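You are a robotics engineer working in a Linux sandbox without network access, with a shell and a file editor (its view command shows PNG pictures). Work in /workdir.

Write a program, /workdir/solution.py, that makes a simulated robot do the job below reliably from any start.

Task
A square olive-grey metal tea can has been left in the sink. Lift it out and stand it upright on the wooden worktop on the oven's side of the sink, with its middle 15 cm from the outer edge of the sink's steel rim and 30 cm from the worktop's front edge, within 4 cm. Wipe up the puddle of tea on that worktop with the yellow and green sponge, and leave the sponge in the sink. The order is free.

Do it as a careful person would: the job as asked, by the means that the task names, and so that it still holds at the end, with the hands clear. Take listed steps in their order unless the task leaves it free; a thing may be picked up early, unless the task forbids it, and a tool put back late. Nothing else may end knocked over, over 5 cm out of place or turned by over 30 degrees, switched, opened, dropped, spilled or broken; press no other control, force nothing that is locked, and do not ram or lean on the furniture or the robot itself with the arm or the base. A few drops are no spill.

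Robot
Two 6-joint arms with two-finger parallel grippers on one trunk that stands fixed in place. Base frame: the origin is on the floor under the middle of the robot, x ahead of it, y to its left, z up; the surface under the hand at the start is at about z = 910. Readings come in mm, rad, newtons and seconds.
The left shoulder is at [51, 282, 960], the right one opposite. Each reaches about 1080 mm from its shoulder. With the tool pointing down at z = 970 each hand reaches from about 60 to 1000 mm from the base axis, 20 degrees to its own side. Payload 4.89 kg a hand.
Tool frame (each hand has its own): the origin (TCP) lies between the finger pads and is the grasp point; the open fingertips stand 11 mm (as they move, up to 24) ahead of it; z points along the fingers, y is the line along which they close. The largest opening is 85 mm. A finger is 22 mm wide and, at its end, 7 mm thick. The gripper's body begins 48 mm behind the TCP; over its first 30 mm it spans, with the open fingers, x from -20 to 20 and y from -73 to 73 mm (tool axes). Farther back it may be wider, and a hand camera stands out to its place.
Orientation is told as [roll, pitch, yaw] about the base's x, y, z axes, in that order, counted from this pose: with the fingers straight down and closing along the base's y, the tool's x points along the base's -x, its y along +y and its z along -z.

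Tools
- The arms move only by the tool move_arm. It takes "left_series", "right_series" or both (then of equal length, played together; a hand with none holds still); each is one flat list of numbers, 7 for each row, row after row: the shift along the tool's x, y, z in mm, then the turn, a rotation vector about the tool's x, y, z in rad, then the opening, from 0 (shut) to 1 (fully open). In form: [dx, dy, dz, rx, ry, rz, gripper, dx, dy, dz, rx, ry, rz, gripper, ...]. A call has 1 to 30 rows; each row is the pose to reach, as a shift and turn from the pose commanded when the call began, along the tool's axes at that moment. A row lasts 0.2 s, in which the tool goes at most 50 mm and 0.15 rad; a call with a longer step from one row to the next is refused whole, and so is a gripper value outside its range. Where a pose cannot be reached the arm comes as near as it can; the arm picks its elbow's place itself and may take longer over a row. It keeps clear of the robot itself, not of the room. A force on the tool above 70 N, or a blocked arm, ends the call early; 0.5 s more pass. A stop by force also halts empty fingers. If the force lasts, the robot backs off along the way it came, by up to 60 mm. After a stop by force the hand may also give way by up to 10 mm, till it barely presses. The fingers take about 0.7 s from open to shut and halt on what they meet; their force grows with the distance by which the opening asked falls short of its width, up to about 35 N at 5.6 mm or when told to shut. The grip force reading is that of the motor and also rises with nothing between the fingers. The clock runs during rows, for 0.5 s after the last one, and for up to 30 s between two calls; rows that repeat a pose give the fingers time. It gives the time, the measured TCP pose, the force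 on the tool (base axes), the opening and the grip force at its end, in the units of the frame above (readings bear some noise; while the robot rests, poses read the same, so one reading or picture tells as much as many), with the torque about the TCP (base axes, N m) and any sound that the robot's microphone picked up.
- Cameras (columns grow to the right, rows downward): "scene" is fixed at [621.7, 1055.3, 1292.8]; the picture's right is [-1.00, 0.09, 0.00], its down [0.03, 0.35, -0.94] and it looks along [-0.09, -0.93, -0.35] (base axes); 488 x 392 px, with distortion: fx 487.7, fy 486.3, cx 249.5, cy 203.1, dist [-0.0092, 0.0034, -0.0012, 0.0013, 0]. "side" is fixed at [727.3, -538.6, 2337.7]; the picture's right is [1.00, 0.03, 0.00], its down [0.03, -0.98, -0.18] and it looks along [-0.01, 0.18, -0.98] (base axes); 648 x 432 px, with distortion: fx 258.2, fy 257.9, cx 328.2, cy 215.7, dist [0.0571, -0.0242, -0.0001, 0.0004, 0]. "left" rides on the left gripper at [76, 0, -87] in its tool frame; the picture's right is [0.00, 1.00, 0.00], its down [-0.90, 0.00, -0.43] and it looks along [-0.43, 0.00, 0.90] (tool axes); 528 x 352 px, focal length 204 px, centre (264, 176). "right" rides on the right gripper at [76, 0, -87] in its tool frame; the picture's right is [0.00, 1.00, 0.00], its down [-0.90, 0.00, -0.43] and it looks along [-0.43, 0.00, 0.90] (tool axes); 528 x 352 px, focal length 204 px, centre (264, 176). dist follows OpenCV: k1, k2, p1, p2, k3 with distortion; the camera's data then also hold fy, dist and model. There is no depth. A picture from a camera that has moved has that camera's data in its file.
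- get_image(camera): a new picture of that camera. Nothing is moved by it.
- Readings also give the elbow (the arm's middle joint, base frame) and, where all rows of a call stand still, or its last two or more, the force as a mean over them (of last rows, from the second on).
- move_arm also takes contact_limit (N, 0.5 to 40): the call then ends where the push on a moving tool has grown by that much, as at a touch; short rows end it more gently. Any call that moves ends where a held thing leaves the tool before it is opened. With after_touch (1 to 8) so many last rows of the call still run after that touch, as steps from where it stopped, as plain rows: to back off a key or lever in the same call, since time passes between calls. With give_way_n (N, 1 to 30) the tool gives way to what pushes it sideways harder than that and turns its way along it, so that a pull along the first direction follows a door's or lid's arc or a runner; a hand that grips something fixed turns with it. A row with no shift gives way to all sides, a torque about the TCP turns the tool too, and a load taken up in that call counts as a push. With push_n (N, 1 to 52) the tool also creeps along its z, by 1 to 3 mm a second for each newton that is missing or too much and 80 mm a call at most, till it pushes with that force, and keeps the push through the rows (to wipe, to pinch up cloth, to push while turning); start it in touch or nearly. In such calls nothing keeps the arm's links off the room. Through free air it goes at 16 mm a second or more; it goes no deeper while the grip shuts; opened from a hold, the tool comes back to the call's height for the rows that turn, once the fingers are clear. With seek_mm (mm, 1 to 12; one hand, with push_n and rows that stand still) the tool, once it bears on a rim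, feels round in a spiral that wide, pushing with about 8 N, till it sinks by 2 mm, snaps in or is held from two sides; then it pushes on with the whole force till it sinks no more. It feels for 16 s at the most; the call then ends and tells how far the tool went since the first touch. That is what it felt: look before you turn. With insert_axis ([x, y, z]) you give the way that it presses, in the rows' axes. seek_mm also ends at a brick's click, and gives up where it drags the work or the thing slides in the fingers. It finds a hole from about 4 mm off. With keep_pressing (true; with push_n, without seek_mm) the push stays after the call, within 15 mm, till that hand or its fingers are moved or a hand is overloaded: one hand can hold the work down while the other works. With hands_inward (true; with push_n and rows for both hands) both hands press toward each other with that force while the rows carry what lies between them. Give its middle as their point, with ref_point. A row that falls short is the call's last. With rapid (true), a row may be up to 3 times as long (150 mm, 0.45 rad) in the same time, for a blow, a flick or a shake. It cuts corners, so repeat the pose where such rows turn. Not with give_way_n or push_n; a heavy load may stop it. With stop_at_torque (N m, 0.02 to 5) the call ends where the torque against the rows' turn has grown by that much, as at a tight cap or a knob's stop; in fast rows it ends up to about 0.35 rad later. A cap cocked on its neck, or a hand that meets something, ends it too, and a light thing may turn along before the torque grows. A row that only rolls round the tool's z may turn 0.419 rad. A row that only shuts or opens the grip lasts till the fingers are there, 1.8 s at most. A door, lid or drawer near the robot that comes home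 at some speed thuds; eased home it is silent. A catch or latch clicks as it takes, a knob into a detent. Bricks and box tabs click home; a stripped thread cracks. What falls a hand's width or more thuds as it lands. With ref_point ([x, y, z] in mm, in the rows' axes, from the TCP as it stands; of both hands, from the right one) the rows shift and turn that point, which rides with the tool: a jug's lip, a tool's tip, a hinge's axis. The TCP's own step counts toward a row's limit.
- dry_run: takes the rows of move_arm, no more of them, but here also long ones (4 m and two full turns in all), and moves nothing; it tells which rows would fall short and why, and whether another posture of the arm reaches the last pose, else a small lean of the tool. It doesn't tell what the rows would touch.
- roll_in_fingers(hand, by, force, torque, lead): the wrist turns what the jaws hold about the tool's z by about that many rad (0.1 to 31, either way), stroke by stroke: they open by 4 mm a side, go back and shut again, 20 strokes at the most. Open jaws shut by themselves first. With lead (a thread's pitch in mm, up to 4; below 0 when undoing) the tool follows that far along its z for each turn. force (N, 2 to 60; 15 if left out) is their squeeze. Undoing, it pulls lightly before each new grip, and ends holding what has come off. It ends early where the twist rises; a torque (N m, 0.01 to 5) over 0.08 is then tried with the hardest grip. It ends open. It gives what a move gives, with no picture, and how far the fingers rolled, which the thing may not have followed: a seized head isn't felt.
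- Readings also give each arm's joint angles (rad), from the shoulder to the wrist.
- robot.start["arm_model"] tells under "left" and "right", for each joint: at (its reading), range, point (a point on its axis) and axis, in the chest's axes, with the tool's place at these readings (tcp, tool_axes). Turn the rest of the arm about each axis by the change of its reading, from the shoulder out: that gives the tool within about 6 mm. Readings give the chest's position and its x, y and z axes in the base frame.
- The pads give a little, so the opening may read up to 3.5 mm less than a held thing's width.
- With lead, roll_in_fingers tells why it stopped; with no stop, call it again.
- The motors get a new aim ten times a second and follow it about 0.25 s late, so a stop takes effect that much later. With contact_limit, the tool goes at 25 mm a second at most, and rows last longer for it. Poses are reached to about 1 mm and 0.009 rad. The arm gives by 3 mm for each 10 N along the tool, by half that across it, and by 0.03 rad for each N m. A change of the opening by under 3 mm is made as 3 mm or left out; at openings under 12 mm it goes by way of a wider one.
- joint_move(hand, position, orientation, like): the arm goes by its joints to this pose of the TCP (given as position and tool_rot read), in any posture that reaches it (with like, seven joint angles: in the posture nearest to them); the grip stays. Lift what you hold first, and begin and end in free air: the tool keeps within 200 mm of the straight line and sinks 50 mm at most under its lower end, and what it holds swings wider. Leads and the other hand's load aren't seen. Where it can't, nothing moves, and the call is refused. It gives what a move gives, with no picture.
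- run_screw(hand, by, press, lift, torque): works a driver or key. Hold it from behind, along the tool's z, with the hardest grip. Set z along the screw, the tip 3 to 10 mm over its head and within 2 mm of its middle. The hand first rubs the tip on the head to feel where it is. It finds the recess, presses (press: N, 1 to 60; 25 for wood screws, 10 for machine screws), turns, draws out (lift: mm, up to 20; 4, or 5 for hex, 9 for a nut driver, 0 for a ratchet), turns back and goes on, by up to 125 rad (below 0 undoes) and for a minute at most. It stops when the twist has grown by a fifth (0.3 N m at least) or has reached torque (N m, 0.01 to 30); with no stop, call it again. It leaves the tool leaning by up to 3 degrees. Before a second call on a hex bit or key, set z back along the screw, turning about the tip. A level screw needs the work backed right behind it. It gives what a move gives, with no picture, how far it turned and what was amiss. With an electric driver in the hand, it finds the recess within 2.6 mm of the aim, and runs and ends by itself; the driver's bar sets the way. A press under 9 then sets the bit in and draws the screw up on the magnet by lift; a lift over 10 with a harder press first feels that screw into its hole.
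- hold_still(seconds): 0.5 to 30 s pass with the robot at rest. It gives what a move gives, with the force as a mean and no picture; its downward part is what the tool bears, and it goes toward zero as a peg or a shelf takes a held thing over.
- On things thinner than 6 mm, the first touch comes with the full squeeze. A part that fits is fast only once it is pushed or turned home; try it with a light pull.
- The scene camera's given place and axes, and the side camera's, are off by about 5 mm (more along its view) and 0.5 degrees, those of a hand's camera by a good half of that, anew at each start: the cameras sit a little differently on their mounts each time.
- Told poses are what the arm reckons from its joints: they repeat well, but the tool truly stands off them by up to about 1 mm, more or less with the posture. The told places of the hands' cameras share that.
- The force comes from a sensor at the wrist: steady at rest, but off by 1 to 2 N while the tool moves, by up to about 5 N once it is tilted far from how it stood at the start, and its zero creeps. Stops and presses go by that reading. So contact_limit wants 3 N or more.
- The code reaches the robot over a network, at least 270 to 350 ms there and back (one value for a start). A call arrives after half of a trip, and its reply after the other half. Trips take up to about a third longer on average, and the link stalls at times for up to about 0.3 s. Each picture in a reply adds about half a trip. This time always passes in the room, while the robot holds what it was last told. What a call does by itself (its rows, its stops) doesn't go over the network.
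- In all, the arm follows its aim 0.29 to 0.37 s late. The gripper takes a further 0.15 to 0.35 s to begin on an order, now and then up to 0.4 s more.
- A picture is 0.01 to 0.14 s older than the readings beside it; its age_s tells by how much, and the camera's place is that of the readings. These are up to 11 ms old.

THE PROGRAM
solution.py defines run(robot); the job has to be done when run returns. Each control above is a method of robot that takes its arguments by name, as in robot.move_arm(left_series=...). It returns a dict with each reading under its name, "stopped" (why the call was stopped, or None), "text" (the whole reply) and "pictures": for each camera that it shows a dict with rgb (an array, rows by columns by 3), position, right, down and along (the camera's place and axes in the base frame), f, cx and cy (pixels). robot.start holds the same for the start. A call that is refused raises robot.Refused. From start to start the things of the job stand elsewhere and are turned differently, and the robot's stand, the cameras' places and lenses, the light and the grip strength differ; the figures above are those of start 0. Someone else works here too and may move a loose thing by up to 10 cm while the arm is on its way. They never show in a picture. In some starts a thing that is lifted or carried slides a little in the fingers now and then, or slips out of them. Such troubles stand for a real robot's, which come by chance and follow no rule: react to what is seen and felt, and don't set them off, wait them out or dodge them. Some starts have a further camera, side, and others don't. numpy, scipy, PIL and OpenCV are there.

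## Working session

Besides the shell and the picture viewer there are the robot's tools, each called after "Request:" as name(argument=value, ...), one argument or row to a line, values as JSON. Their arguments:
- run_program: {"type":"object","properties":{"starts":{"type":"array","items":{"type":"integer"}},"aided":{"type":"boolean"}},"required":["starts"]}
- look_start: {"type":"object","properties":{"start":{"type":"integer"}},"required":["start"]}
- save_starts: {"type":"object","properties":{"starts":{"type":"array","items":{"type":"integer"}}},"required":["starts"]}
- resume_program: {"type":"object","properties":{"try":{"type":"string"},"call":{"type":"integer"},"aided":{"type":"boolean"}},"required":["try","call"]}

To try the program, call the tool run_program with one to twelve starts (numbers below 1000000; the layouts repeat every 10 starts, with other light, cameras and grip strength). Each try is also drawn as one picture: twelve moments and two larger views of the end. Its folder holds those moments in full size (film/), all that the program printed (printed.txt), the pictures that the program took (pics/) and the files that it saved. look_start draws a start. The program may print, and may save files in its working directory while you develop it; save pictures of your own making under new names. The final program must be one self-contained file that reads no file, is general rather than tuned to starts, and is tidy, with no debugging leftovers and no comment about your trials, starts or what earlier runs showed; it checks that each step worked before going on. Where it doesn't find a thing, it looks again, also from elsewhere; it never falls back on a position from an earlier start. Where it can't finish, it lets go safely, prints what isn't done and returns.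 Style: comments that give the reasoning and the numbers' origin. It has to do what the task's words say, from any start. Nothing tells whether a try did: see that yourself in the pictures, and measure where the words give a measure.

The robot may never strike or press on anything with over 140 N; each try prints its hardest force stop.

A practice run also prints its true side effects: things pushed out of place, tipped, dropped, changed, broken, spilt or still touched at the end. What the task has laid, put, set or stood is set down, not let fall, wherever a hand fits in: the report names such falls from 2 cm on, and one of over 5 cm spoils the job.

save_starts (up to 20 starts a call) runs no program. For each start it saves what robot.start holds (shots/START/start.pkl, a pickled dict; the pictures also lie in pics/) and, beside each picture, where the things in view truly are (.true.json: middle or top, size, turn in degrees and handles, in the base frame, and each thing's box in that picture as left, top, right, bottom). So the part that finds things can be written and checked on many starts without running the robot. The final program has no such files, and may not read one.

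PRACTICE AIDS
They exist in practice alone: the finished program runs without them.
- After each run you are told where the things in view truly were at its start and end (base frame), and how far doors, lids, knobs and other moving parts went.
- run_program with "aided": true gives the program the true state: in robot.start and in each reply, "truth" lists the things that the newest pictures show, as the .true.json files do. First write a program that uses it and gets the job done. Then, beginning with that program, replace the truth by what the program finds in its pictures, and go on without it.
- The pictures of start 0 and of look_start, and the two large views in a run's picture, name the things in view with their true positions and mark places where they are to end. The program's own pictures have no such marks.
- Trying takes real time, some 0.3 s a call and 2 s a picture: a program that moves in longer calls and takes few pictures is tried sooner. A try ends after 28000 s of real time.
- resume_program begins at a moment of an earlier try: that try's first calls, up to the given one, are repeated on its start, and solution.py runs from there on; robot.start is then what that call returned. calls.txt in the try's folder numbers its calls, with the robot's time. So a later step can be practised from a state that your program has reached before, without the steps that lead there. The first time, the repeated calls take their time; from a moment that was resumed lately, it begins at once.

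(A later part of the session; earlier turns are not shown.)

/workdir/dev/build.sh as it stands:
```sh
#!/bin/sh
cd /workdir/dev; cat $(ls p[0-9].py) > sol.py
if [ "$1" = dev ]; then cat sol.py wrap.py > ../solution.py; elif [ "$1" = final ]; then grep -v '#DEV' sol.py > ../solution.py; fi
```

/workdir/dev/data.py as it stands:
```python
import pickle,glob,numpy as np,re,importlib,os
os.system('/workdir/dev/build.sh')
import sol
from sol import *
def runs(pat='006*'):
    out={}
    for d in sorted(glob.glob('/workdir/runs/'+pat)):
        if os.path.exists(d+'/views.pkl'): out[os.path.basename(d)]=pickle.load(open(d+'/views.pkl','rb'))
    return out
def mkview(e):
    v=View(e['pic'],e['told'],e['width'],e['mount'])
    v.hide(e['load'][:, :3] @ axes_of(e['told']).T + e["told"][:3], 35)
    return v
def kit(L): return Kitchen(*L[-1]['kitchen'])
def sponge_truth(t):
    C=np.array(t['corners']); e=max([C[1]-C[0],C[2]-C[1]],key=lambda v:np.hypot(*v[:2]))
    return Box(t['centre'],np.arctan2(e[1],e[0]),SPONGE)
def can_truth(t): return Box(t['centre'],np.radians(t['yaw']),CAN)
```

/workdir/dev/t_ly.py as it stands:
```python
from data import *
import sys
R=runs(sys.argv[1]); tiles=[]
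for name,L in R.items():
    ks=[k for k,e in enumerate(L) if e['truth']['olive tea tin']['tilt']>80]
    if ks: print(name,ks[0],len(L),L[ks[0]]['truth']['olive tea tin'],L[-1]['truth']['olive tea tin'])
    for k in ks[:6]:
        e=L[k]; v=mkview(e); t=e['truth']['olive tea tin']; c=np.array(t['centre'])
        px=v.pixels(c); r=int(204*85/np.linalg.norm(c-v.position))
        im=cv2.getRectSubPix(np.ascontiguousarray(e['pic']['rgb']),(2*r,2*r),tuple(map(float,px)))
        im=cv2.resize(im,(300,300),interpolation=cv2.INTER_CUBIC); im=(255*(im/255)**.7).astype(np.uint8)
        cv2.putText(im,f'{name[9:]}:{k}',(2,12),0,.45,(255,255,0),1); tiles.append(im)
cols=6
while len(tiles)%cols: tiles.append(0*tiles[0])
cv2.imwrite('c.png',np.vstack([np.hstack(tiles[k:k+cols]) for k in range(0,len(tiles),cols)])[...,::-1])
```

```bash
cd /workdir/runs; awk '/forced|lost what/{f=1} f' 014_start16/log.txt | head -70 | cut -c1-175
```

```text
Trouble: the left hand has lost what it held
  #48 t121.3 left 1r [738.4, 149.5, 1038.3] [-0.002, -0.529, -0.768] F [1.3, 0.6, 1.0] w 85.2 0.2  
  #49 t123.4 left 6r [715.9, 171.8, 1093.7] [-0.003, -0.529, -0.768] F [1.4, 0.3, 1.6] w 85.2 0.1  
  #50 t127.0 left 13r [694.4, 125.3, 1050.4] [0.003, -0.005, 0.489] F [0.0, -0.1, 0.2] w 85.2 0.1  
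  #51 get_image {'camera': 'left'}
  #52 t130.5 left 10r [695.2, 174.2, 1050.2] [-0.005, 0.001, -0.515] F [-0.5, -0.8, 0.4] w 85.2 0.1  
  #53 get_image {'camera': 'left'}
SIGHT can q0.51 ([799.6, 198.9, 779.0], 343, 90) view 11
  #54 t137.9 left 7r [795.3, 203.8, 891.2] [0.0, -0.262, -0.782] F [0.2, 0.0, 0.5] w 85.2 0.0  
  #55 t140.3 left 1r [795.4, 203.8, 891.1] [0.0, -0.262, -0.784] F [0.2, 0.2, 1.1] w 0.0 22.6  
  #56 t144.3 left 17r [795.4, 203.9, 841.6] [0.0, -0.262, -0.784] F [0.6, -0.1, 1.3] w 0.0 23.1 stopped in row 16 (left hand): the force on the tool changed by as much as was 
  #57 t146.8 left 8r [776.8, 249.5, 841.5] [0.0, -0.264, -0.784] F [1.2, -1.5, 3.9] w 0.0 22.9  
  #58 t149.0 left 6r [777.0, 250.2, 890.1] [0.0, -0.262, -0.784] F [0.3, 0.0, 0.6] w 0.0 22.8  
Trouble: neither hand could get at the can
  #59 t150.9 left 1r [777.0, 250.2, 890.1] [0.0, -0.262, -0.784] F [0.2, 0.0, 0.7] w 85.2 0.0  
  #60 t153.1 left 6r [765.1, 261.5, 952.8] [0.0, -0.262, -0.784] F [0.6, -0.1, 0.7] w 85.2 0.0  
  #61 t156.5 left 12r [755.5, 174.4, 1041.5] [0.003, -0.003, 0.487] F [0.3, 0.4, 0.0] w 85.2 0.2  
  #62 get_image {'camera': 'left'}
  #63 t160.0 left 10r [756.1, 223.3, 1041.5] [-0.002, 0.0, -0.517] F [0.2, -0.2, 0.3] w 85.2 0.1  
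  #64 get_image {'camera': 'left'}
SIGHT can q0.51 ([783.9, 237.2, 779.0], 343, 90) view 13
  #65 t166.8 left 7r [797.7, 233.0, 860.4] [-0.002, -0.169, -0.304] F [0.0, 0.3, 1.2] w 85.2 0.1  
  #66 get_image {'camera': 'left'}
SIGHT can q0.47 ([785.0, 237.2, 779.0], 343, 90) view 14
  #67 t169.7 left 3r [801.1, 232.5, 845.0] [0.002, -0.178, -0.297] F [0.5, -0.4, 0.8] w 85.2 0.1  
  #68 t172.9 left 11r [809.1, 229.5, 795.9] [0.002, -0.178, -0.297] F [-0.2, 0.2, 0.5] w 85.2 0.1  
  #69 t174.6 left 1r [809.2, 229.8, 796.2] [-0.002, -0.169, -0.295] F [0.1, 0.3, 1.0] w 78.0 37.8  
  #70 t176.8 left 6r [809.3, 229.8, 846.0] [-0.002, -0.169, -0.295] F [-0.2, -0.3, -1.0] w 78.0 37.6  
  #71 t179.1 left 13r [735.0, 206.0, 940.1] [0.0, -0.174, -0.295] F [0.5, -0.4, 0.1] w 62.4 0.1 stopped in row 7 (left hand): the held thing left the tool; the commanded pose 
  #72 t180.9 left 0r [734.9, 206.0, 940.2] [0.0, -0.174, -0.295] F [0.3, -0.5, 0.4] w 62.4 0.1  
Trouble: the left hand has lost what it held
  #73 t182.7 left 1r [734.9, 206.0, 940.2] [0.0, -0.174, -0.295] F [0.1, -0.4, 0.6] w 85.2 0.1  
  #74 t184.8 left 6r [724.6, 209.3, 1003.8] [0.0, -0.174, -0.295] F [0.2, -0.3, -0.1] w 85.2 0.2  
  #75 t187.4 left 8r [690.4, 182.2, 1042.0] [0.002, 0.0, 0.487] F [0.1, -0.8, -0.1] w 85.2 0.0  
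  #76 get_image {'camera': 'left'}
  #77 t190.9 left 10r [691.5, 230.8, 1041.8] [-0.003, -0.003, -0.513] F [0.3, -0.7, 0.1] w 85.2 0.0  
  #78 get_image {'camera': 'left'}
SIGHT can q0.58 ([778.2, 212.9, 787.5], -5, 0) view 16
  #79 t197.2 left 7r [767.1, 213.8, 876.6] [0.004, -0.173, -0.088] F [-0.1, -0.2, 0.4] w 85.2 0.1  
  #80 get_image {'camera': 'left'}
SIGHT can q0.52 ([828.6, 198.5, 787.5], -5, 0) view 17
The can is 52 mm from where it was expected.
  #81 t200.5 left 4r [796.2, 201.7, 869.8] [0.002, -0.524, -0.087] F [0.2, 0.1, 0.8] w 85.2 0.0  
  #82 get_image {'camera': 'left'}
SIGHT can q0.49 ([828.6, 198.2, 787.5], -7, 0) view 18
  #83 t203.3 left 3r [803.8, 201.2, 856.3] [0.002, -0.522, -0.122] F [0.3, 0.4, 1.1] w 85.2 0.1  
  #84 t206.5 left 11r [829.1, 197.9, 812.9] [0.002, -0.523, -0.122] F [0.5, 0.7, 0.6] w 85.2 0.0  
  #85 t208.1 left 1r [829.0, 198.1, 814.0] [0.0, -0.52, -0.128] F [0.4, -0.3, 3.6] w 78.0 37.9  
  #86 t210.2 left 6r [828.0, 198.1, 862.5] [0.002, -0.522, -0.129] F [0.2, 0.7, -1.1] w 78.0 37.7  
  #87 t213.0 left 8r [817.6, 204.4, 1007.8] [-0.005, -0.528, -0.065] F [0.5, 0.6, -1.0] w 77.6 38.2  
  #88 t215.7 left 8r [778.0, 64.6, 1067.3] [-0.005, -0.527, 0.0] F [-0.3, 1.0, -0.9] w 77.6 37.8  
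  #89 t218.1 left 8r [728.4, -68.9, 1033.3] [-0.004, -0.528, 0.0] F [0.6, 0.4, 1.0] w 62.4 0.1 stopped in row 8 (left hand): the held thing left the tool; the commanded pose i
  #90 t220.0 left 0r [728.4, -68.9, 1033.3] [-0.005, -0.528, 0.0] F [0.4, 0.4, 0.9] w 62.4 0.1  
Trouble: the left hand has lost what it held
  #91 t221.7 left 1r [728.4, -68.9, 1033.3] [-0.005, -0.528, 0.0] F [0.3, 0.2, 0.5] w 85.2 0.1  
  #92 t223.9 left 6r [695.4, -69.1, 1089.0] [-0.005, -0.528, 0.0] F [0.6, 0.5, 0.6] w 85.2 0.1  
  #93 t229.0 left 21r [299.5, 479.3, 1199.9] [-0.007, -0.005, -0.004] F [-0.4, -0.2, 0.5] w 85.2 0.1  
  #94 t233.4 right 17r [683.7, -91.8, 1218.3] [-0.003, 0.007, 0.485] F [0.5, -0.4, 0.2] w 85.2 0.1  
  #95 get_image {'camera': 'right'}
  #96 t236.9 right 10r [684.2, -44.4, 1218.6] [-0.005, 0.0, -0.51] F [0.0, -0.9, -0.2] w 85.2 0.1  
  #97 get_image {'camera': 'right'}
SIGHT can q0.60 ([773.2, -63.9, 957.5], 20, 0) view 20
  #98 t245.0 right 9r [773.1, -63.0, 1047.4] [-0.002, 0.0, 0.361] F [0.4, -0.7, -0.1] w 85.2 0.0  
  #99 get_image {'camera': 'right'}
SIGHT can q0.44 ([772.8, -65.0, 957.5], 21, 0) view 21
  #100 t248.1 right 3r [773.4, -64.8, 1032.8] [-0.002, -0.002, 0.368] F [0.8, -0.7, -0.3] w 85.2 0.0  
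  #101 t251.3 right 11r [773.1, -64.5, 983.1] [-0.002, -0.002, 0.368] F [0.5, -0.6, -0.1] w 85.2 0.0  
  #102 t253.2 right 1r [773.0, -64.5, 983.5] [-0.002, -0.002, 0.368] F [0.2, -0.3, 0.9] w 77.6 37.0  
  #103 t255.4 right 6r [772.9, -64.6, 1032.6] [0.002, 0.005, 0.368] F [-0.3, -0.4, -1.8] w 77.6 37.8  
  #104 t257.0 right 3r [728.3, -69.9, 1032.2] [0.0, 0.0, 0.265] F [1.1, -0.6, -2.1] w 77.6 37.7  
```

```bash
cd /workdir/runs; awk '/forced|lost what/{f=1} f' 014_start15/log.txt | head -72 | cut -c1-165; cd ../dev; python t_ly.py '014_start1[56]' | cut -c1-300
```

```text
Trouble: the left hand has lost what it held
  #48 t125.4 left 1r [642.8, 131.4, 1038.8] [-0.007, -0.175, -1.3] F [0.1, 1.2, -1.4] w 85.1 0.0  
  #49 t127.5 left 6r [640.5, 142.6, 1102.5] [-0.007, -0.175, -1.3] F [-0.8, 0.8, -0.6] w 85.1 0.1  
  #50 t131.9 left 17r [598.6, 106.9, 1220.6] [0.0, -0.002, 0.51] F [-0.1, -0.4, -0.9] w 85.1 0.1  
  #51 get_image {'camera': 'left'}
  #52 t135.4 left 10r [599.1, 155.0, 1220.0] [-0.002, 0.0, -0.494] F [-0.3, -1.5, -0.3] w 85.1 0.0  
  #53 get_image {'camera': 'left'}
SIGHT can q0.29 None view 11
  #54 t142.8 left 8r [645.5, 303.5, 1043.1] [-0.002, 0.002, 0.007] F [-0.3, -1.1, -0.8] w 85.1 0.0  
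  #55 get_image {'camera': 'left'}
  #56 t145.1 left 4r [619.9, 404.3, 1043.3] [-0.003, 0.0, 0.007] F [-0.6, -0.2, -1.0] w 85.1 0.0  
  #57 t146.8 left 4r [643.8, 504.0, 1043.1] [-0.003, 0.002, 0.007] F [-0.6, -0.3, -0.8] w 85.1 0.1  
  #58 get_image {'camera': 'left'}
  #59 t150.7 left 12r [299.8, 479.1, 1198.6] [-0.002, -0.002, -0.003] F [0.2, -0.9, -0.5] w 85.1 0.0  
  #60 t154.8 right 15r [515.2, -26.1, 1180.6] [-0.002, 0.002, 0.009] F [0.6, 0.0, 0.3] w 85.1 0.0  
  #61 get_image {'camera': 'right'}
  #62 t158.1 right 9r [570.5, -297.8, 1200.4] [-0.004, 0.0, -0.69] F [0.2, 0.8, 0.0] w 85.1 0.0  
  #63 get_image {'camera': 'right'}
SIGHT can q0.36 ([787.9, 319.8, 779.0], 60, 90) view 15
  #64 t191.7 right 11r [299.8, -479.1, 1199.8] [0.0, 0.0, 0.003] F [0.7, 0.9, 0.3] w 85.1 0.1  
  #65 t196.3 left 18r [782.4, 319.3, 891.1] [0.0, -0.264, 0.262] F [-0.7, -0.1, -1.3] w 85.1 0.1  
  #66 t198.2 left 1r [782.3, 319.3, 891.3] [-0.002, -0.265, 0.264] F [-0.6, 0.4, -1.5] w 0.0 22.5  
  #67 t202.5 left 17r [783.0, 319.2, 829.2] [-0.002, -0.265, 0.262] F [-0.4, 0.2, -1.4] w 0.0 22.4  
Trouble: the left hand felt nothing under it
  #68 t204.6 left 1r [783.0, 319.1, 829.3] [-0.002, -0.265, 0.262] F [-0.6, 0.2, -1.2] w 85.1 0.0  
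  #69 t206.8 left 6r [765.9, 314.4, 892.3] [-0.002, -0.265, 0.262] F [0.0, -0.3, -2.4] w 85.1 0.1  
  #70 t208.4 left 3r [766.3, 314.6, 952.1] [-0.002, -0.265, 0.264] F [-0.6, 0.5, -2.1] w 85.1 0.1  
  #71 t210.3 left 5r [744.3, 295.4, 1041.8] [0.004, -0.003, 0.506] F [-0.7, 0.6, -1.2] w 85.1 0.0  
  #72 get_image {'camera': 'left'}
  #73 t213.1 left 6r [648.1, 334.6, 1081.0] [-0.002, -0.131, 0.009] F [0.1, -0.2, -1.7] w 85.1 0.1  
  #74 t215.2 left 6r [648.3, 394.6, 1081.2] [0.0, -0.26, -0.491] F [0.0, 0.3, -1.1] w 85.1 0.0  
  #75 get_image {'camera': 'left'}
SIGHT can q0.45 ([806.0, 395.9, 779.0], 147, 90) view 17
  #76 t221.5 left 5r [681.8, 468.8, 969.0] [-0.002, -0.349, -0.571] F [-0.2, 0.7, -1.0] w 85.1 0.1  
  #77 t223.6 left 6r [766.2, 422.1, 856.9] [0.0, -0.347, -0.571] F [-0.8, 1.0, -1.3] w 85.1 0.1  
  #78 get_image {'camera': 'left'}
SIGHT can q0.44 ([805.6, 395.0, 779.0], 149, 90) view 18
  #79 t226.4 left 3r [769.4, 417.4, 842.6] [0.0, -0.347, -0.544] F [-0.2, 0.6, -1.0] w 85.1 0.0  
  #80 t229.5 left 11r [783.8, 408.2, 796.4] [0.0, -0.347, -0.544] F [-0.8, 0.5, -0.9] w 85.1 0.0  
  #81 t231.0 left 1r [783.6, 408.5, 796.7] [-0.002, -0.347, -0.544] F [-1.8, 1.2, -0.5] w 77.9 28.3  
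  #82 t233.2 left 6r [784.5, 408.3, 845.6] [0.0, -0.347, -0.544] F [-0.1, 1.3, -3.3] w 77.9 27.6  
  #83 t235.9 left 8r [643.9, 348.4, 905.0] [0.005, -0.351, -0.535] F [0.3, 1.4, -3.5] w 77.9 28.0  
  #84 t238.4 left 8r [563.5, 268.5, 1025.4] [0.005, -0.346, -0.525] F [0.1, 0.5, -3.1] w 77.9 27.6  
  #85 t241.8 left 12r [451.2, 35.1, 1015.5] [-0.005, -0.349, -0.527] F [-0.5, 0.6, -3.7] w 77.9 27.9  
  #86 t245.7 left 17r [452.0, 35.3, 966.6] [-0.004, -0.35, -0.529] F [0.3, 0.0, -0.5] w 77.9 27.8 stopped in row 15 (left hand): the force on the tool changed by as 
  #87 t247.2 left 1r [451.2, 35.4, 966.5] [-0.004, -0.35, -0.529] F [0.1, 0.6, -1.0] w 85.1 0.0  
  #88 t249.3 left 6r [432.1, 47.1, 1027.4] [-0.004, -0.35, -0.529] F [0.6, 0.4, -2.0] w 85.1 0.0  
  #89 get_image {'camera': 'left'}
SIGHT can q0.43 ([472.9, 22.7, 949.0], 148, 90) view 19
  #90 t252.4 left 4r [414.9, 58.3, 1016.2] [0.007, -0.7, -0.557] F [-0.4, 0.1, -1.6] w 85.1 0.1  
  #91 get_image {'camera': 'left'}
SIGHT can q0.41 ([463.0, 18.4, 949.0], 134, 90) view 20
The can is 25 mm from where it was expected.
  #92 t255.9 left 4r [416.1, 67.0, 1016.5] [0.004, -0.7, -0.797] F [-0.4, 0.6, -1.3] w 85.1 0.0  
  #93 get_image {'camera': 'left'}
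SIGHT can q0.47 ([470.8, 27.7, 949.0], 150, 90) view 21
The can is 28 mm from where it was expected.
  #94 t259.2 left 4r [412.8, 60.9, 1015.7] [-0.003, -0.698, -0.515] F [-0.3, 0.8, -1.8] w 85.1 0.2  
  #95 get_image {'camera': 'left'}
SIGHT can q0.44 ([470.5, 21.9, 949.0], 144, 90) view 22
The can is 11 mm from where it was expected.
  #96 t262.2 left 2r [416.2, 61.0, 1015.6] [-0.002, -0.698, -0.621] F [-0.6, 0.9, -0.9] w 85.1 0.1  
  #97 get_image {'camera': 'left'}
SIGHT can q0.41 ([472.7, 23.4, 949.0], 149, 90) view 23
  #98 t265.4 left 3r [423.4, 53.2, 1003.4] [-0.001, -0.696, -0.548] F [-0.4, 1.3, -1.9] w 85.1 0.2  
  #99 t268.5 left 11r [451.2, 37.0, 965.8] [-0.001, -0.696, -0.548] F [-0.7, 1.2, -1.6] w 85.1 0.1  
  #100 t270.2 left 1r [451.1, 37.1, 966.2] [-0.001, -0.696, -0.548] F [-0.2, 0.4, -1.5] w 77.9 27.5  
  #101 t272.3 left 6r [450.5, 36.3, 1016.6] [0.003, -0.701, -0.551] F [-0.7, 0.4, -4.0] w 77.9 28.5  
  #102 t276.7 left 17r [559.8, 2.6, 1084.7] [-0.002, 0.089, -1.319] F [-0.4, -0.5, -2.4] w 77.9 27.6  
  #103 t281.0 left 17r [670.4, -31.1, 1033.3] [0.0, 0.876, -2.093] F [-0.7, -1.7, -3.8] w 77.9 27.6  
  #104 t284.8 left 17r [670.6, -31.1, 986.8] [0.005, 0.875, -2.087] F [-0.8, -1.7, -1.6] w 77.9 27.3 stopped in row 15 (left hand): the force on the tool changed by 
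  #105 t286.3 left 1r [670.6, -31.1, 986.8] [0.005, 0.875, -2.087] F [-0.7, -1.8, -2.1] w 85.1 0.1  
014_start15 10 29 {'name': 'olive tea tin', 'centre': [801.0, 349.0, 797.0], 'size': [78.0, 78.0, 95.0], 'yaw': -134.0, 'tilt': 93, 'foot_top_z': [740.0, 854.0]} {'name': 'olive tea tin', 'centre': [680.0, -16.0, 957.0], 'size': [78.0, 78.0, 95.0], 'yaw': 150.0, 'tilt': 0, 'foot_top_z': [910.0, 1005
014_start16 10 27 {'name': 'olive tea tin', 'centre': [800.0, 200.0, 778.0], 'size': [78.0, 78.0, 95.0], 'yaw': 74.0, 'tilt': 89, 'foot_top_z': [738.0, 818.0]} {'name': 'olive tea tin', 'centre': [730.0, -70.0, 957.0], 'size': [78.0, 78.0, 95.0], 'yaw': 105.0, 'tilt': 0, 'foot_top_z': [910.0, 1005.0
```

View /workdir/dev/c.png

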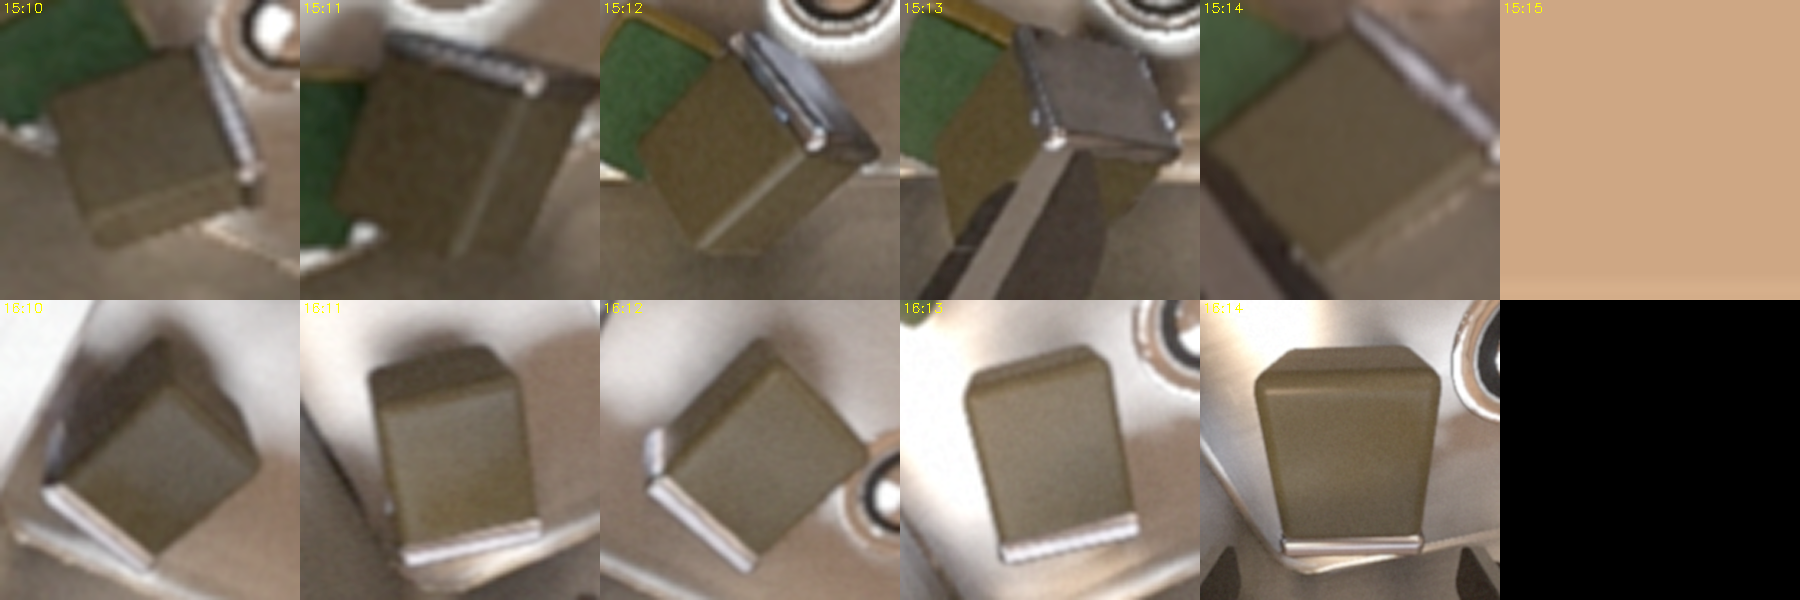

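```bash
cd /workdir/dev; ./build.sh dev; (echo "DROPS=1; WHAT='sponge'; SPAN=(60,1500)"; cat sab.py) >> ../solution.py
```

```text
(no output)
```

Request:
run_program(
  starts=[20,21,22,24,27,29],
  aided=true,
)

```text
start 20: the program ran to its end; ended at 338 s after 147 calls; force stops 0; side effects: none; picture: runs/015_start20/film.png
truly, at the start (base frame, mm): olive tea tin middle [578.0, 302.0, 787.0], turned 177.0 degrees; right kitchen unit worktop top [638.0, -547.0, 910.0], turned -90.0 degrees; sponge middle [624.0, -180.0, 926.0]; sink bowl inside top [643.0, 350.0, 740.0], turned -90.0 degrees; tap spout middle [800.0, 350.0, 1182.0], turned to 0.0 degrees (shut 0.0, open 60.0); tap lever middle [878.0, 290.0, 982.0], turned to -0.0 degrees (shut 0.0, open 40.0); oven mode dial middle [315.0, -145.0, 806.0], turned to 0.0 degrees (shut 0.0, open 270.0)
truly, at the end (base frame, mm): olive tea tin middle [629.0, -70.0, 957.0], turned 180.0 degrees; right kitchen unit worktop top [638.0, -547.0, 910.0], turned -90.0 degrees; sponge middle [672.0, 174.0, 756.0]; sink bowl inside top [643.0, 350.0, 740.0], turned -90.0 degrees; oven temperature dial middle [315.0, -485.0, 806.0], turned to 0.0 degrees (shut 0.0, open 260.0); tea towel middle [500.0, -682.0, 913.0], its own corners [[667.0, -796.0, 911.0], [665.0, -791.0, 913.0], [658.0, -792.0, 914.0], [654.0, -792.0, 916.0]], 26% lying open; bar of soap middle [510.0, 760.0, 925.0], turned 100.0 degrees
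truly, parts that move: tap spout turns from 0 (shut) to 60 (open) degrees: 0 at the start, 0 to 0 on the way, 0 at the end; tap lever turns from 0 (shut) to 40 (open) degrees: -0 at the start, -0 to -0 on the way, -0 at the end; oven mode dial turns from 0 (shut) to 270 (open) degrees: 0 at the start, 0 to 0 on the way, 0 at the end; oven temperature dial turns from 0 (shut) to 260 (open) degrees: 0 at the start, 0 to 0 on the way, 0 at the end; oven door turns from 0 (shut) to 88 (open) degrees: -0 at the start, -0 to -0 on the way, -0 at the end; right kitchen unit sink cupboard door turns from 0 (shut) to 94 (open) degrees: 0 at the start, 0 to 0 on the way, 0 at the end
DROP at [  17. -145.  964.] -> [  31. -176.  756.] {}
Trouble: the left hand has lost what it held
Trouble: neither hand could get at the sponge
Trouble: neither hand could get at the sponge
Trouble: neither hand could get at the sponge
Trouble: neither hand could get at the sponge
Trouble: neither hand could get at the sponge
Trouble: neither hand could get at the sponge
Trouble: neither hand could get at the sponge
Trouble: neither hand could get at the sponge
Trouble: neither hand could get at the sponge
Trouble: neither hand could get at the sponge
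Trouble: neither hand could get at the sponge
Trouble: neither hand could get at the sponge
Trouble: neither hand could get at the sponge
Trouble: neither hand could get at the sponge
Not done: leaving the sponge in the sink.
calls 147 t 338.2 cpu 40 wipes 1 goal [630. -70. 910.] sinkq 0.28

start 21: the program ran to its end; ended at 192 s after 77 calls; force stops 0; side effects: none; picture: runs/015_start21/film.png
truly, at the start (base frame, mm): olive tea tin middle [636.0, 400.0, 787.0], turned 111.0 degrees; right kitchen unit worktop top [688.0, -547.0, 910.0], turned -90.0 degrees; sponge middle [660.0, -503.0, 926.0]; sink bowl inside top [693.0, 350.0, 740.0], turned -90.0 degrees; tap spout middle [850.0, 350.0, 1182.0], turned to 0.0 degrees (shut 0.0, open 60.0); oven mode dial middle [365.0, -145.0, 806.0], turned to 0.0 degrees (shut 0.0, open 270.0)
truly, at the end (base frame, mm): olive tea tin middle [683.0, -73.0, 957.0], turned 105.0 degrees; right kitchen unit worktop top [688.0, -547.0, 910.0], turned -90.0 degrees; sponge middle [778.0, 225.0, 756.0]; sink bowl inside top [693.0, 350.0, 740.0], turned -90.0 degrees; oven temperature dial middle [365.0, -485.0, 806.0], turned to 0.0 degrees (shut 0.0, open 260.0); tea towel middle [550.0, -682.0, 913.0], its own corners [[717.0, -796.0, 911.0], [715.0, -791.0, 913.0], [708.0, -792.0, 914.0], [704.0, -792.0, 916.0]], 26% lying open
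truly, parts that move: tap spout turns from 0 (shut) to 60 (open) degrees: 0 at the start, 0 to 0 on the way, 0 at the end; oven mode dial turns from 0 (shut) to 270 (open) degrees: 0 at the start, 0 to 0 on the way, 0 at the end; oven temperature dial turns from 0 (shut) to 260 (open) degrees: 0 at the start, 0 to 0 on the way, 0 at the end; tap lever turns from 0 (shut) to 40 (open) degrees: -0 at the start, -0 to -0 on the way, -0 at the end; oven door turns from 0 (shut) to 88 (open) degrees: -0 at the start, -0 to -0 on the way, -0 at the end
DROP at [-230. -643.  989.] -> [-199. -680.  926.] {}
Trouble: the right hand has lost what it held
The can is 73 mm from where it was expected.
The job is done.
calls 77 t 191.4 cpu 27 wipes 1 goal [679. -72. 910.] sinkq 0.25

start 22: the program ran to its end; ended at 203 s after 81 calls; force stops 0; side effects: none; picture: runs/015_start22/film.png
truly, at the start (base frame, mm): olive tea tin middle [606.0, 409.0, 787.0], turned 140.0 degrees; right kitchen unit worktop top [688.0, -547.0, 910.0], turned -90.0 degrees; sponge middle [757.0, -268.0, 926.0]; sink bowl inside top [693.0, 350.0, 740.0], turned -90.0 degrees; tap spout middle [850.0, 350.0, 1182.0], turned to 0.0 degrees (shut 0.0, open 60.0); oven mode dial middle [365.0, -145.0, 806.0], turned to 0.0 degrees (shut 0.0, open 270.0)
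truly, at the end (base frame, mm): olive tea tin middle [679.0, -67.0, 957.0], turned 122.0 degrees; right kitchen unit worktop top [688.0, -547.0, 910.0], turned -90.0 degrees; sponge middle [754.0, 231.0, 756.0]; sink bowl inside top [693.0, 350.0, 740.0], turned -90.0 degrees; oven temperature dial middle [365.0, -485.0, 806.0], turned to 0.0 degrees (shut 0.0, open 260.0); tea towel middle [550.0, -682.0, 913.0], its own corners [[717.0, -796.0, 911.0], [715.0, -791.0, 913.0], [708.0, -792.0, 914.0], [704.0, -792.0, 916.0]], 26% lying open
truly, parts that move: tap spout turns from 0 (shut) to 60 (open) degrees: 0 at the start, 0 to 0 on the way, 0 at the end; oven mode dial turns from 0 (shut) to 270 (open) degrees: 0 at the start, 0 to 0 on the way, 0 at the end; oven temperature dial turns from 0 (shut) to 260 (open) degrees: 0 at the start, 0 to 0 on the way, 0 at the end; tap lever turns from 0 (shut) to 40 (open) degrees: -0 at the start, -0 to -0 on the way, -0 at the end; oven door turns from 0 (shut) to 88 (open) degrees: -0 at the start, -0 to -0 on the way, -0 at the end
DROP at [-120. -583.  999.] -> [-130. -623.  926.] {}
Trouble: the right hand has lost what it held
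The job is done.
calls 81 t 202.9 cpu 31 wipes 2 goal [680. -69. 910.] sinkq 0.29

start 24: the program ran to its end; ended at 229 s after 87 calls; force stops 0; side effects: none; picture: runs/015_start24/film.png
truly, at the start (base frame, mm): olive tea tin middle [669.0, 419.0, 787.0], turned 26.0 degrees; right kitchen unit worktop top [688.0, -497.0, 910.0], turned -90.0 degrees; sponge middle [444.0, -363.0, 926.0]; sink bowl inside top [693.0, 400.0, 740.0], turned -90.0 degrees; tap spout middle [850.0, 400.0, 1182.0], turned to 0.0 degrees (shut 0.0, open 60.0); oven mode dial middle [365.0, -95.0, 806.0], turned to 0.0 degrees (shut 0.0, open 270.0)
truly, at the end (base frame, mm): olive tea tin middle [681.0, -20.0, 957.0], turned 30.0 degrees; right kitchen unit worktop top [688.0, -497.0, 910.0], turned -90.0 degrees; sponge middle [718.0, 279.0, 756.0]; sink bowl inside top [693.0, 400.0, 740.0], turned -90.0 degrees; oven temperature dial middle [365.0, -435.0, 806.0], turned to 0.0 degrees (shut 0.0, open 260.0); tea towel middle [550.0, -632.0, 913.0], its own corners [[717.0, -746.0, 911.0], [715.0, -741.0, 913.0], [708.0, -742.0, 914.0], [704.0, -742.0, 916.0]], 26% lying open
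truly, parts that move: tap spout turns from 0 (shut) to 60 (open) degrees: 0 at the start, 0 to 0 on the way, 0 at the end; oven mode dial turns from 0 (shut) to 270 (open) degrees: 0 at the start, 0 to 0 on the way, 0 at the end; oven temperature dial turns from 0 (shut) to 260 (open) degrees: 0 at the start, 0 to 0 on the way, 0 at the end; tap lever turns from 0 (shut) to 40 (open) degrees: -0 at the start, -0 to -0 on the way, -0 at the end; oven door turns from 0 (shut) to 88 (open) degrees: -0 at the start, -0 to -0 on the way, -0 at the end; right kitchen unit sink cupboard door turns from 0 (shut) to 94 (open) degrees: 0 at the start, 0 to 0 on the way, 0 at the end
DROP at [-106. -454. 1011.] -> [ -95. -473.  926.] {}
Trouble: the left hand has lost what it held
The job is done.
calls 87 t 228.7 cpu 30 wipes 2 goal [678. -20. 910.] sinkq 0.28

start 27: the program ran to its end; ended at 218 s after 85 calls; force stops 0; side effects: none; picture: runs/015_start27/film.png
truly, at the start (base frame, mm): olive tea tin middle [685.0, 298.0, 787.0], turned -74.0 degrees; right kitchen unit worktop top [638.0, -597.0, 910.0], turned -90.0 degrees; sponge middle [593.0, -551.0, 926.0]; sink bowl inside top [643.0, 300.0, 740.0], turned -90.0 degrees; tap spout middle [800.0, 300.0, 1182.0], turned to 0.0 degrees (shut 0.0, open 60.0); oven mode dial middle [315.0, -195.0, 806.0], turned to 0.0 degrees (shut 0.0, open 270.0); oven temperature dial middle [315.0, -535.0, 806.0], turned to 0.0 degrees (shut 0.0, open 260.0); tea towel middle [500.0, -731.0, 913.0], its own corners [[667.0, -846.0, 911.0], [665.0, -841.0, 913.0], [659.0, -842.0, 914.0], [654.0, -842.0, 916.0]], 26% lying open
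truly, at the end (base frame, mm): olive tea tin middle [629.0, -118.0, 957.0], turned -76.0 degrees; right kitchen unit worktop top [638.0, -597.0, 910.0], turned -90.0 degrees; sponge middle [581.0, 181.0, 756.0]; sink bowl inside top [643.0, 300.0, 740.0], turned -90.0 degrees; oven temperature dial middle [315.0, -535.0, 806.0], turned to 0.0 degrees (shut 0.0, open 260.0); bar of soap middle [510.0, 710.0, 925.0], turned 100.0 degrees; tea towel middle [500.0, -731.0, 913.0], its own corners [[667.0, -846.0, 911.0], [665.0, -841.0, 913.0], [659.0, -842.0, 914.0], [654.0, -842.0, 916.0]], 26% lying open
truly, parts that move: tap spout turns from 0 (shut) to 60 (open) degrees: 0 at the start, 0 to 0 on the way, 0 at the end; oven mode dial turns from 0 (shut) to 270 (open) degrees: 0 at the start, 0 to 0 on the way, 0 at the end; oven temperature dial turns from 0 (shut) to 260 (open) degrees: 0 at the start, 0 to 0 on the way, 0 at the end; tap lever turns from 0 (shut) to 40 (open) degrees: -0 at the start, -0 to -0 on the way, -0 at the end; oven door turns from 0 (shut) to 88 (open) degrees: -0 at the start, -0 to -0 on the way, -0 at the end
DROP at [-146. -621.  942.] -> [-158. -621.  928.] {}
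Trouble: the right hand has lost what it held
The can is 95 mm from where it was expected.
The job is done.
calls 85 t 217.5 cpu 29 wipes 1 goal [ 630. -119.  910.] sinkq 0.27

start 29: the program ran to its end; ended at 233 s after 93 calls; force stops 0; side effects: none; picture: runs/015_start29/film.png
truly, at the start (base frame, mm): olive tea tin middle [862.0, 268.0, 787.0], turned -40.0 degrees; right kitchen unit worktop top [738.0, -597.0, 910.0], turned -90.0 degrees; sponge middle [589.0, -426.0, 926.0]; sink bowl inside top [743.0, 300.0, 740.0], turned -90.0 degrees; oven mode dial middle [415.0, -195.0, 806.0], turned to 0.0 degrees (shut 0.0, open 270.0); tap spout middle [900.0, 300.0, 1182.0], turned to 0.0 degrees (shut 0.0, open 60.0); oven temperature dial middle [415.0, -535.0, 806.0], turned to 0.0 degrees (shut 0.0, open 260.0)
truly, at the end (base frame, mm): olive tea tin middle [733.0, -116.0, 957.0], turned -60.0 degrees; right kitchen unit worktop top [738.0, -597.0, 910.0], turned -90.0 degrees; sponge middle [713.0, 182.0, 756.0]; sink bowl inside top [743.0, 300.0, 740.0], turned -90.0 degrees; oven temperature dial middle [415.0, -535.0, 806.0], turned to 0.0 degrees (shut 0.0, open 260.0)
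truly, parts that move: oven mode dial turns from 0 (shut) to 270 (open) degrees: 0 at the start, 0 to 0 on the way, 0 at the end; tap spout turns from 0 (shut) to 60 (open) degrees: 0 at the start, 0 to 0 on the way, 0 at the end; oven temperature dial turns from 0 (shut) to 260 (open) degrees: 0 at the start, 0 to 0 on the way, 0 at the end; tap lever turns from 0 (shut) to 40 (open) degrees: -0 at the start, -0 to -0 on the way, -0 at the end; oven door turns from 0 (shut) to 88 (open) degrees: -0 at the start, -0 to -0 on the way, -0 at the end; right kitchen unit sink cupboard door turns from 0 (shut) to 94 (open) degrees: 0 at the start, 0 to 0 on the way, 0 at the end
DROP at [-100. -140.  933.] -> [ -96. -117.  756.] {}
Trouble: the right hand has lost what it held
Trouble: the left hand has lost what it held
The job is done.
calls 93 t 233.2 cpu 32 wipes 1 goal [ 731. -117.  910.] sinkq 0.23
```

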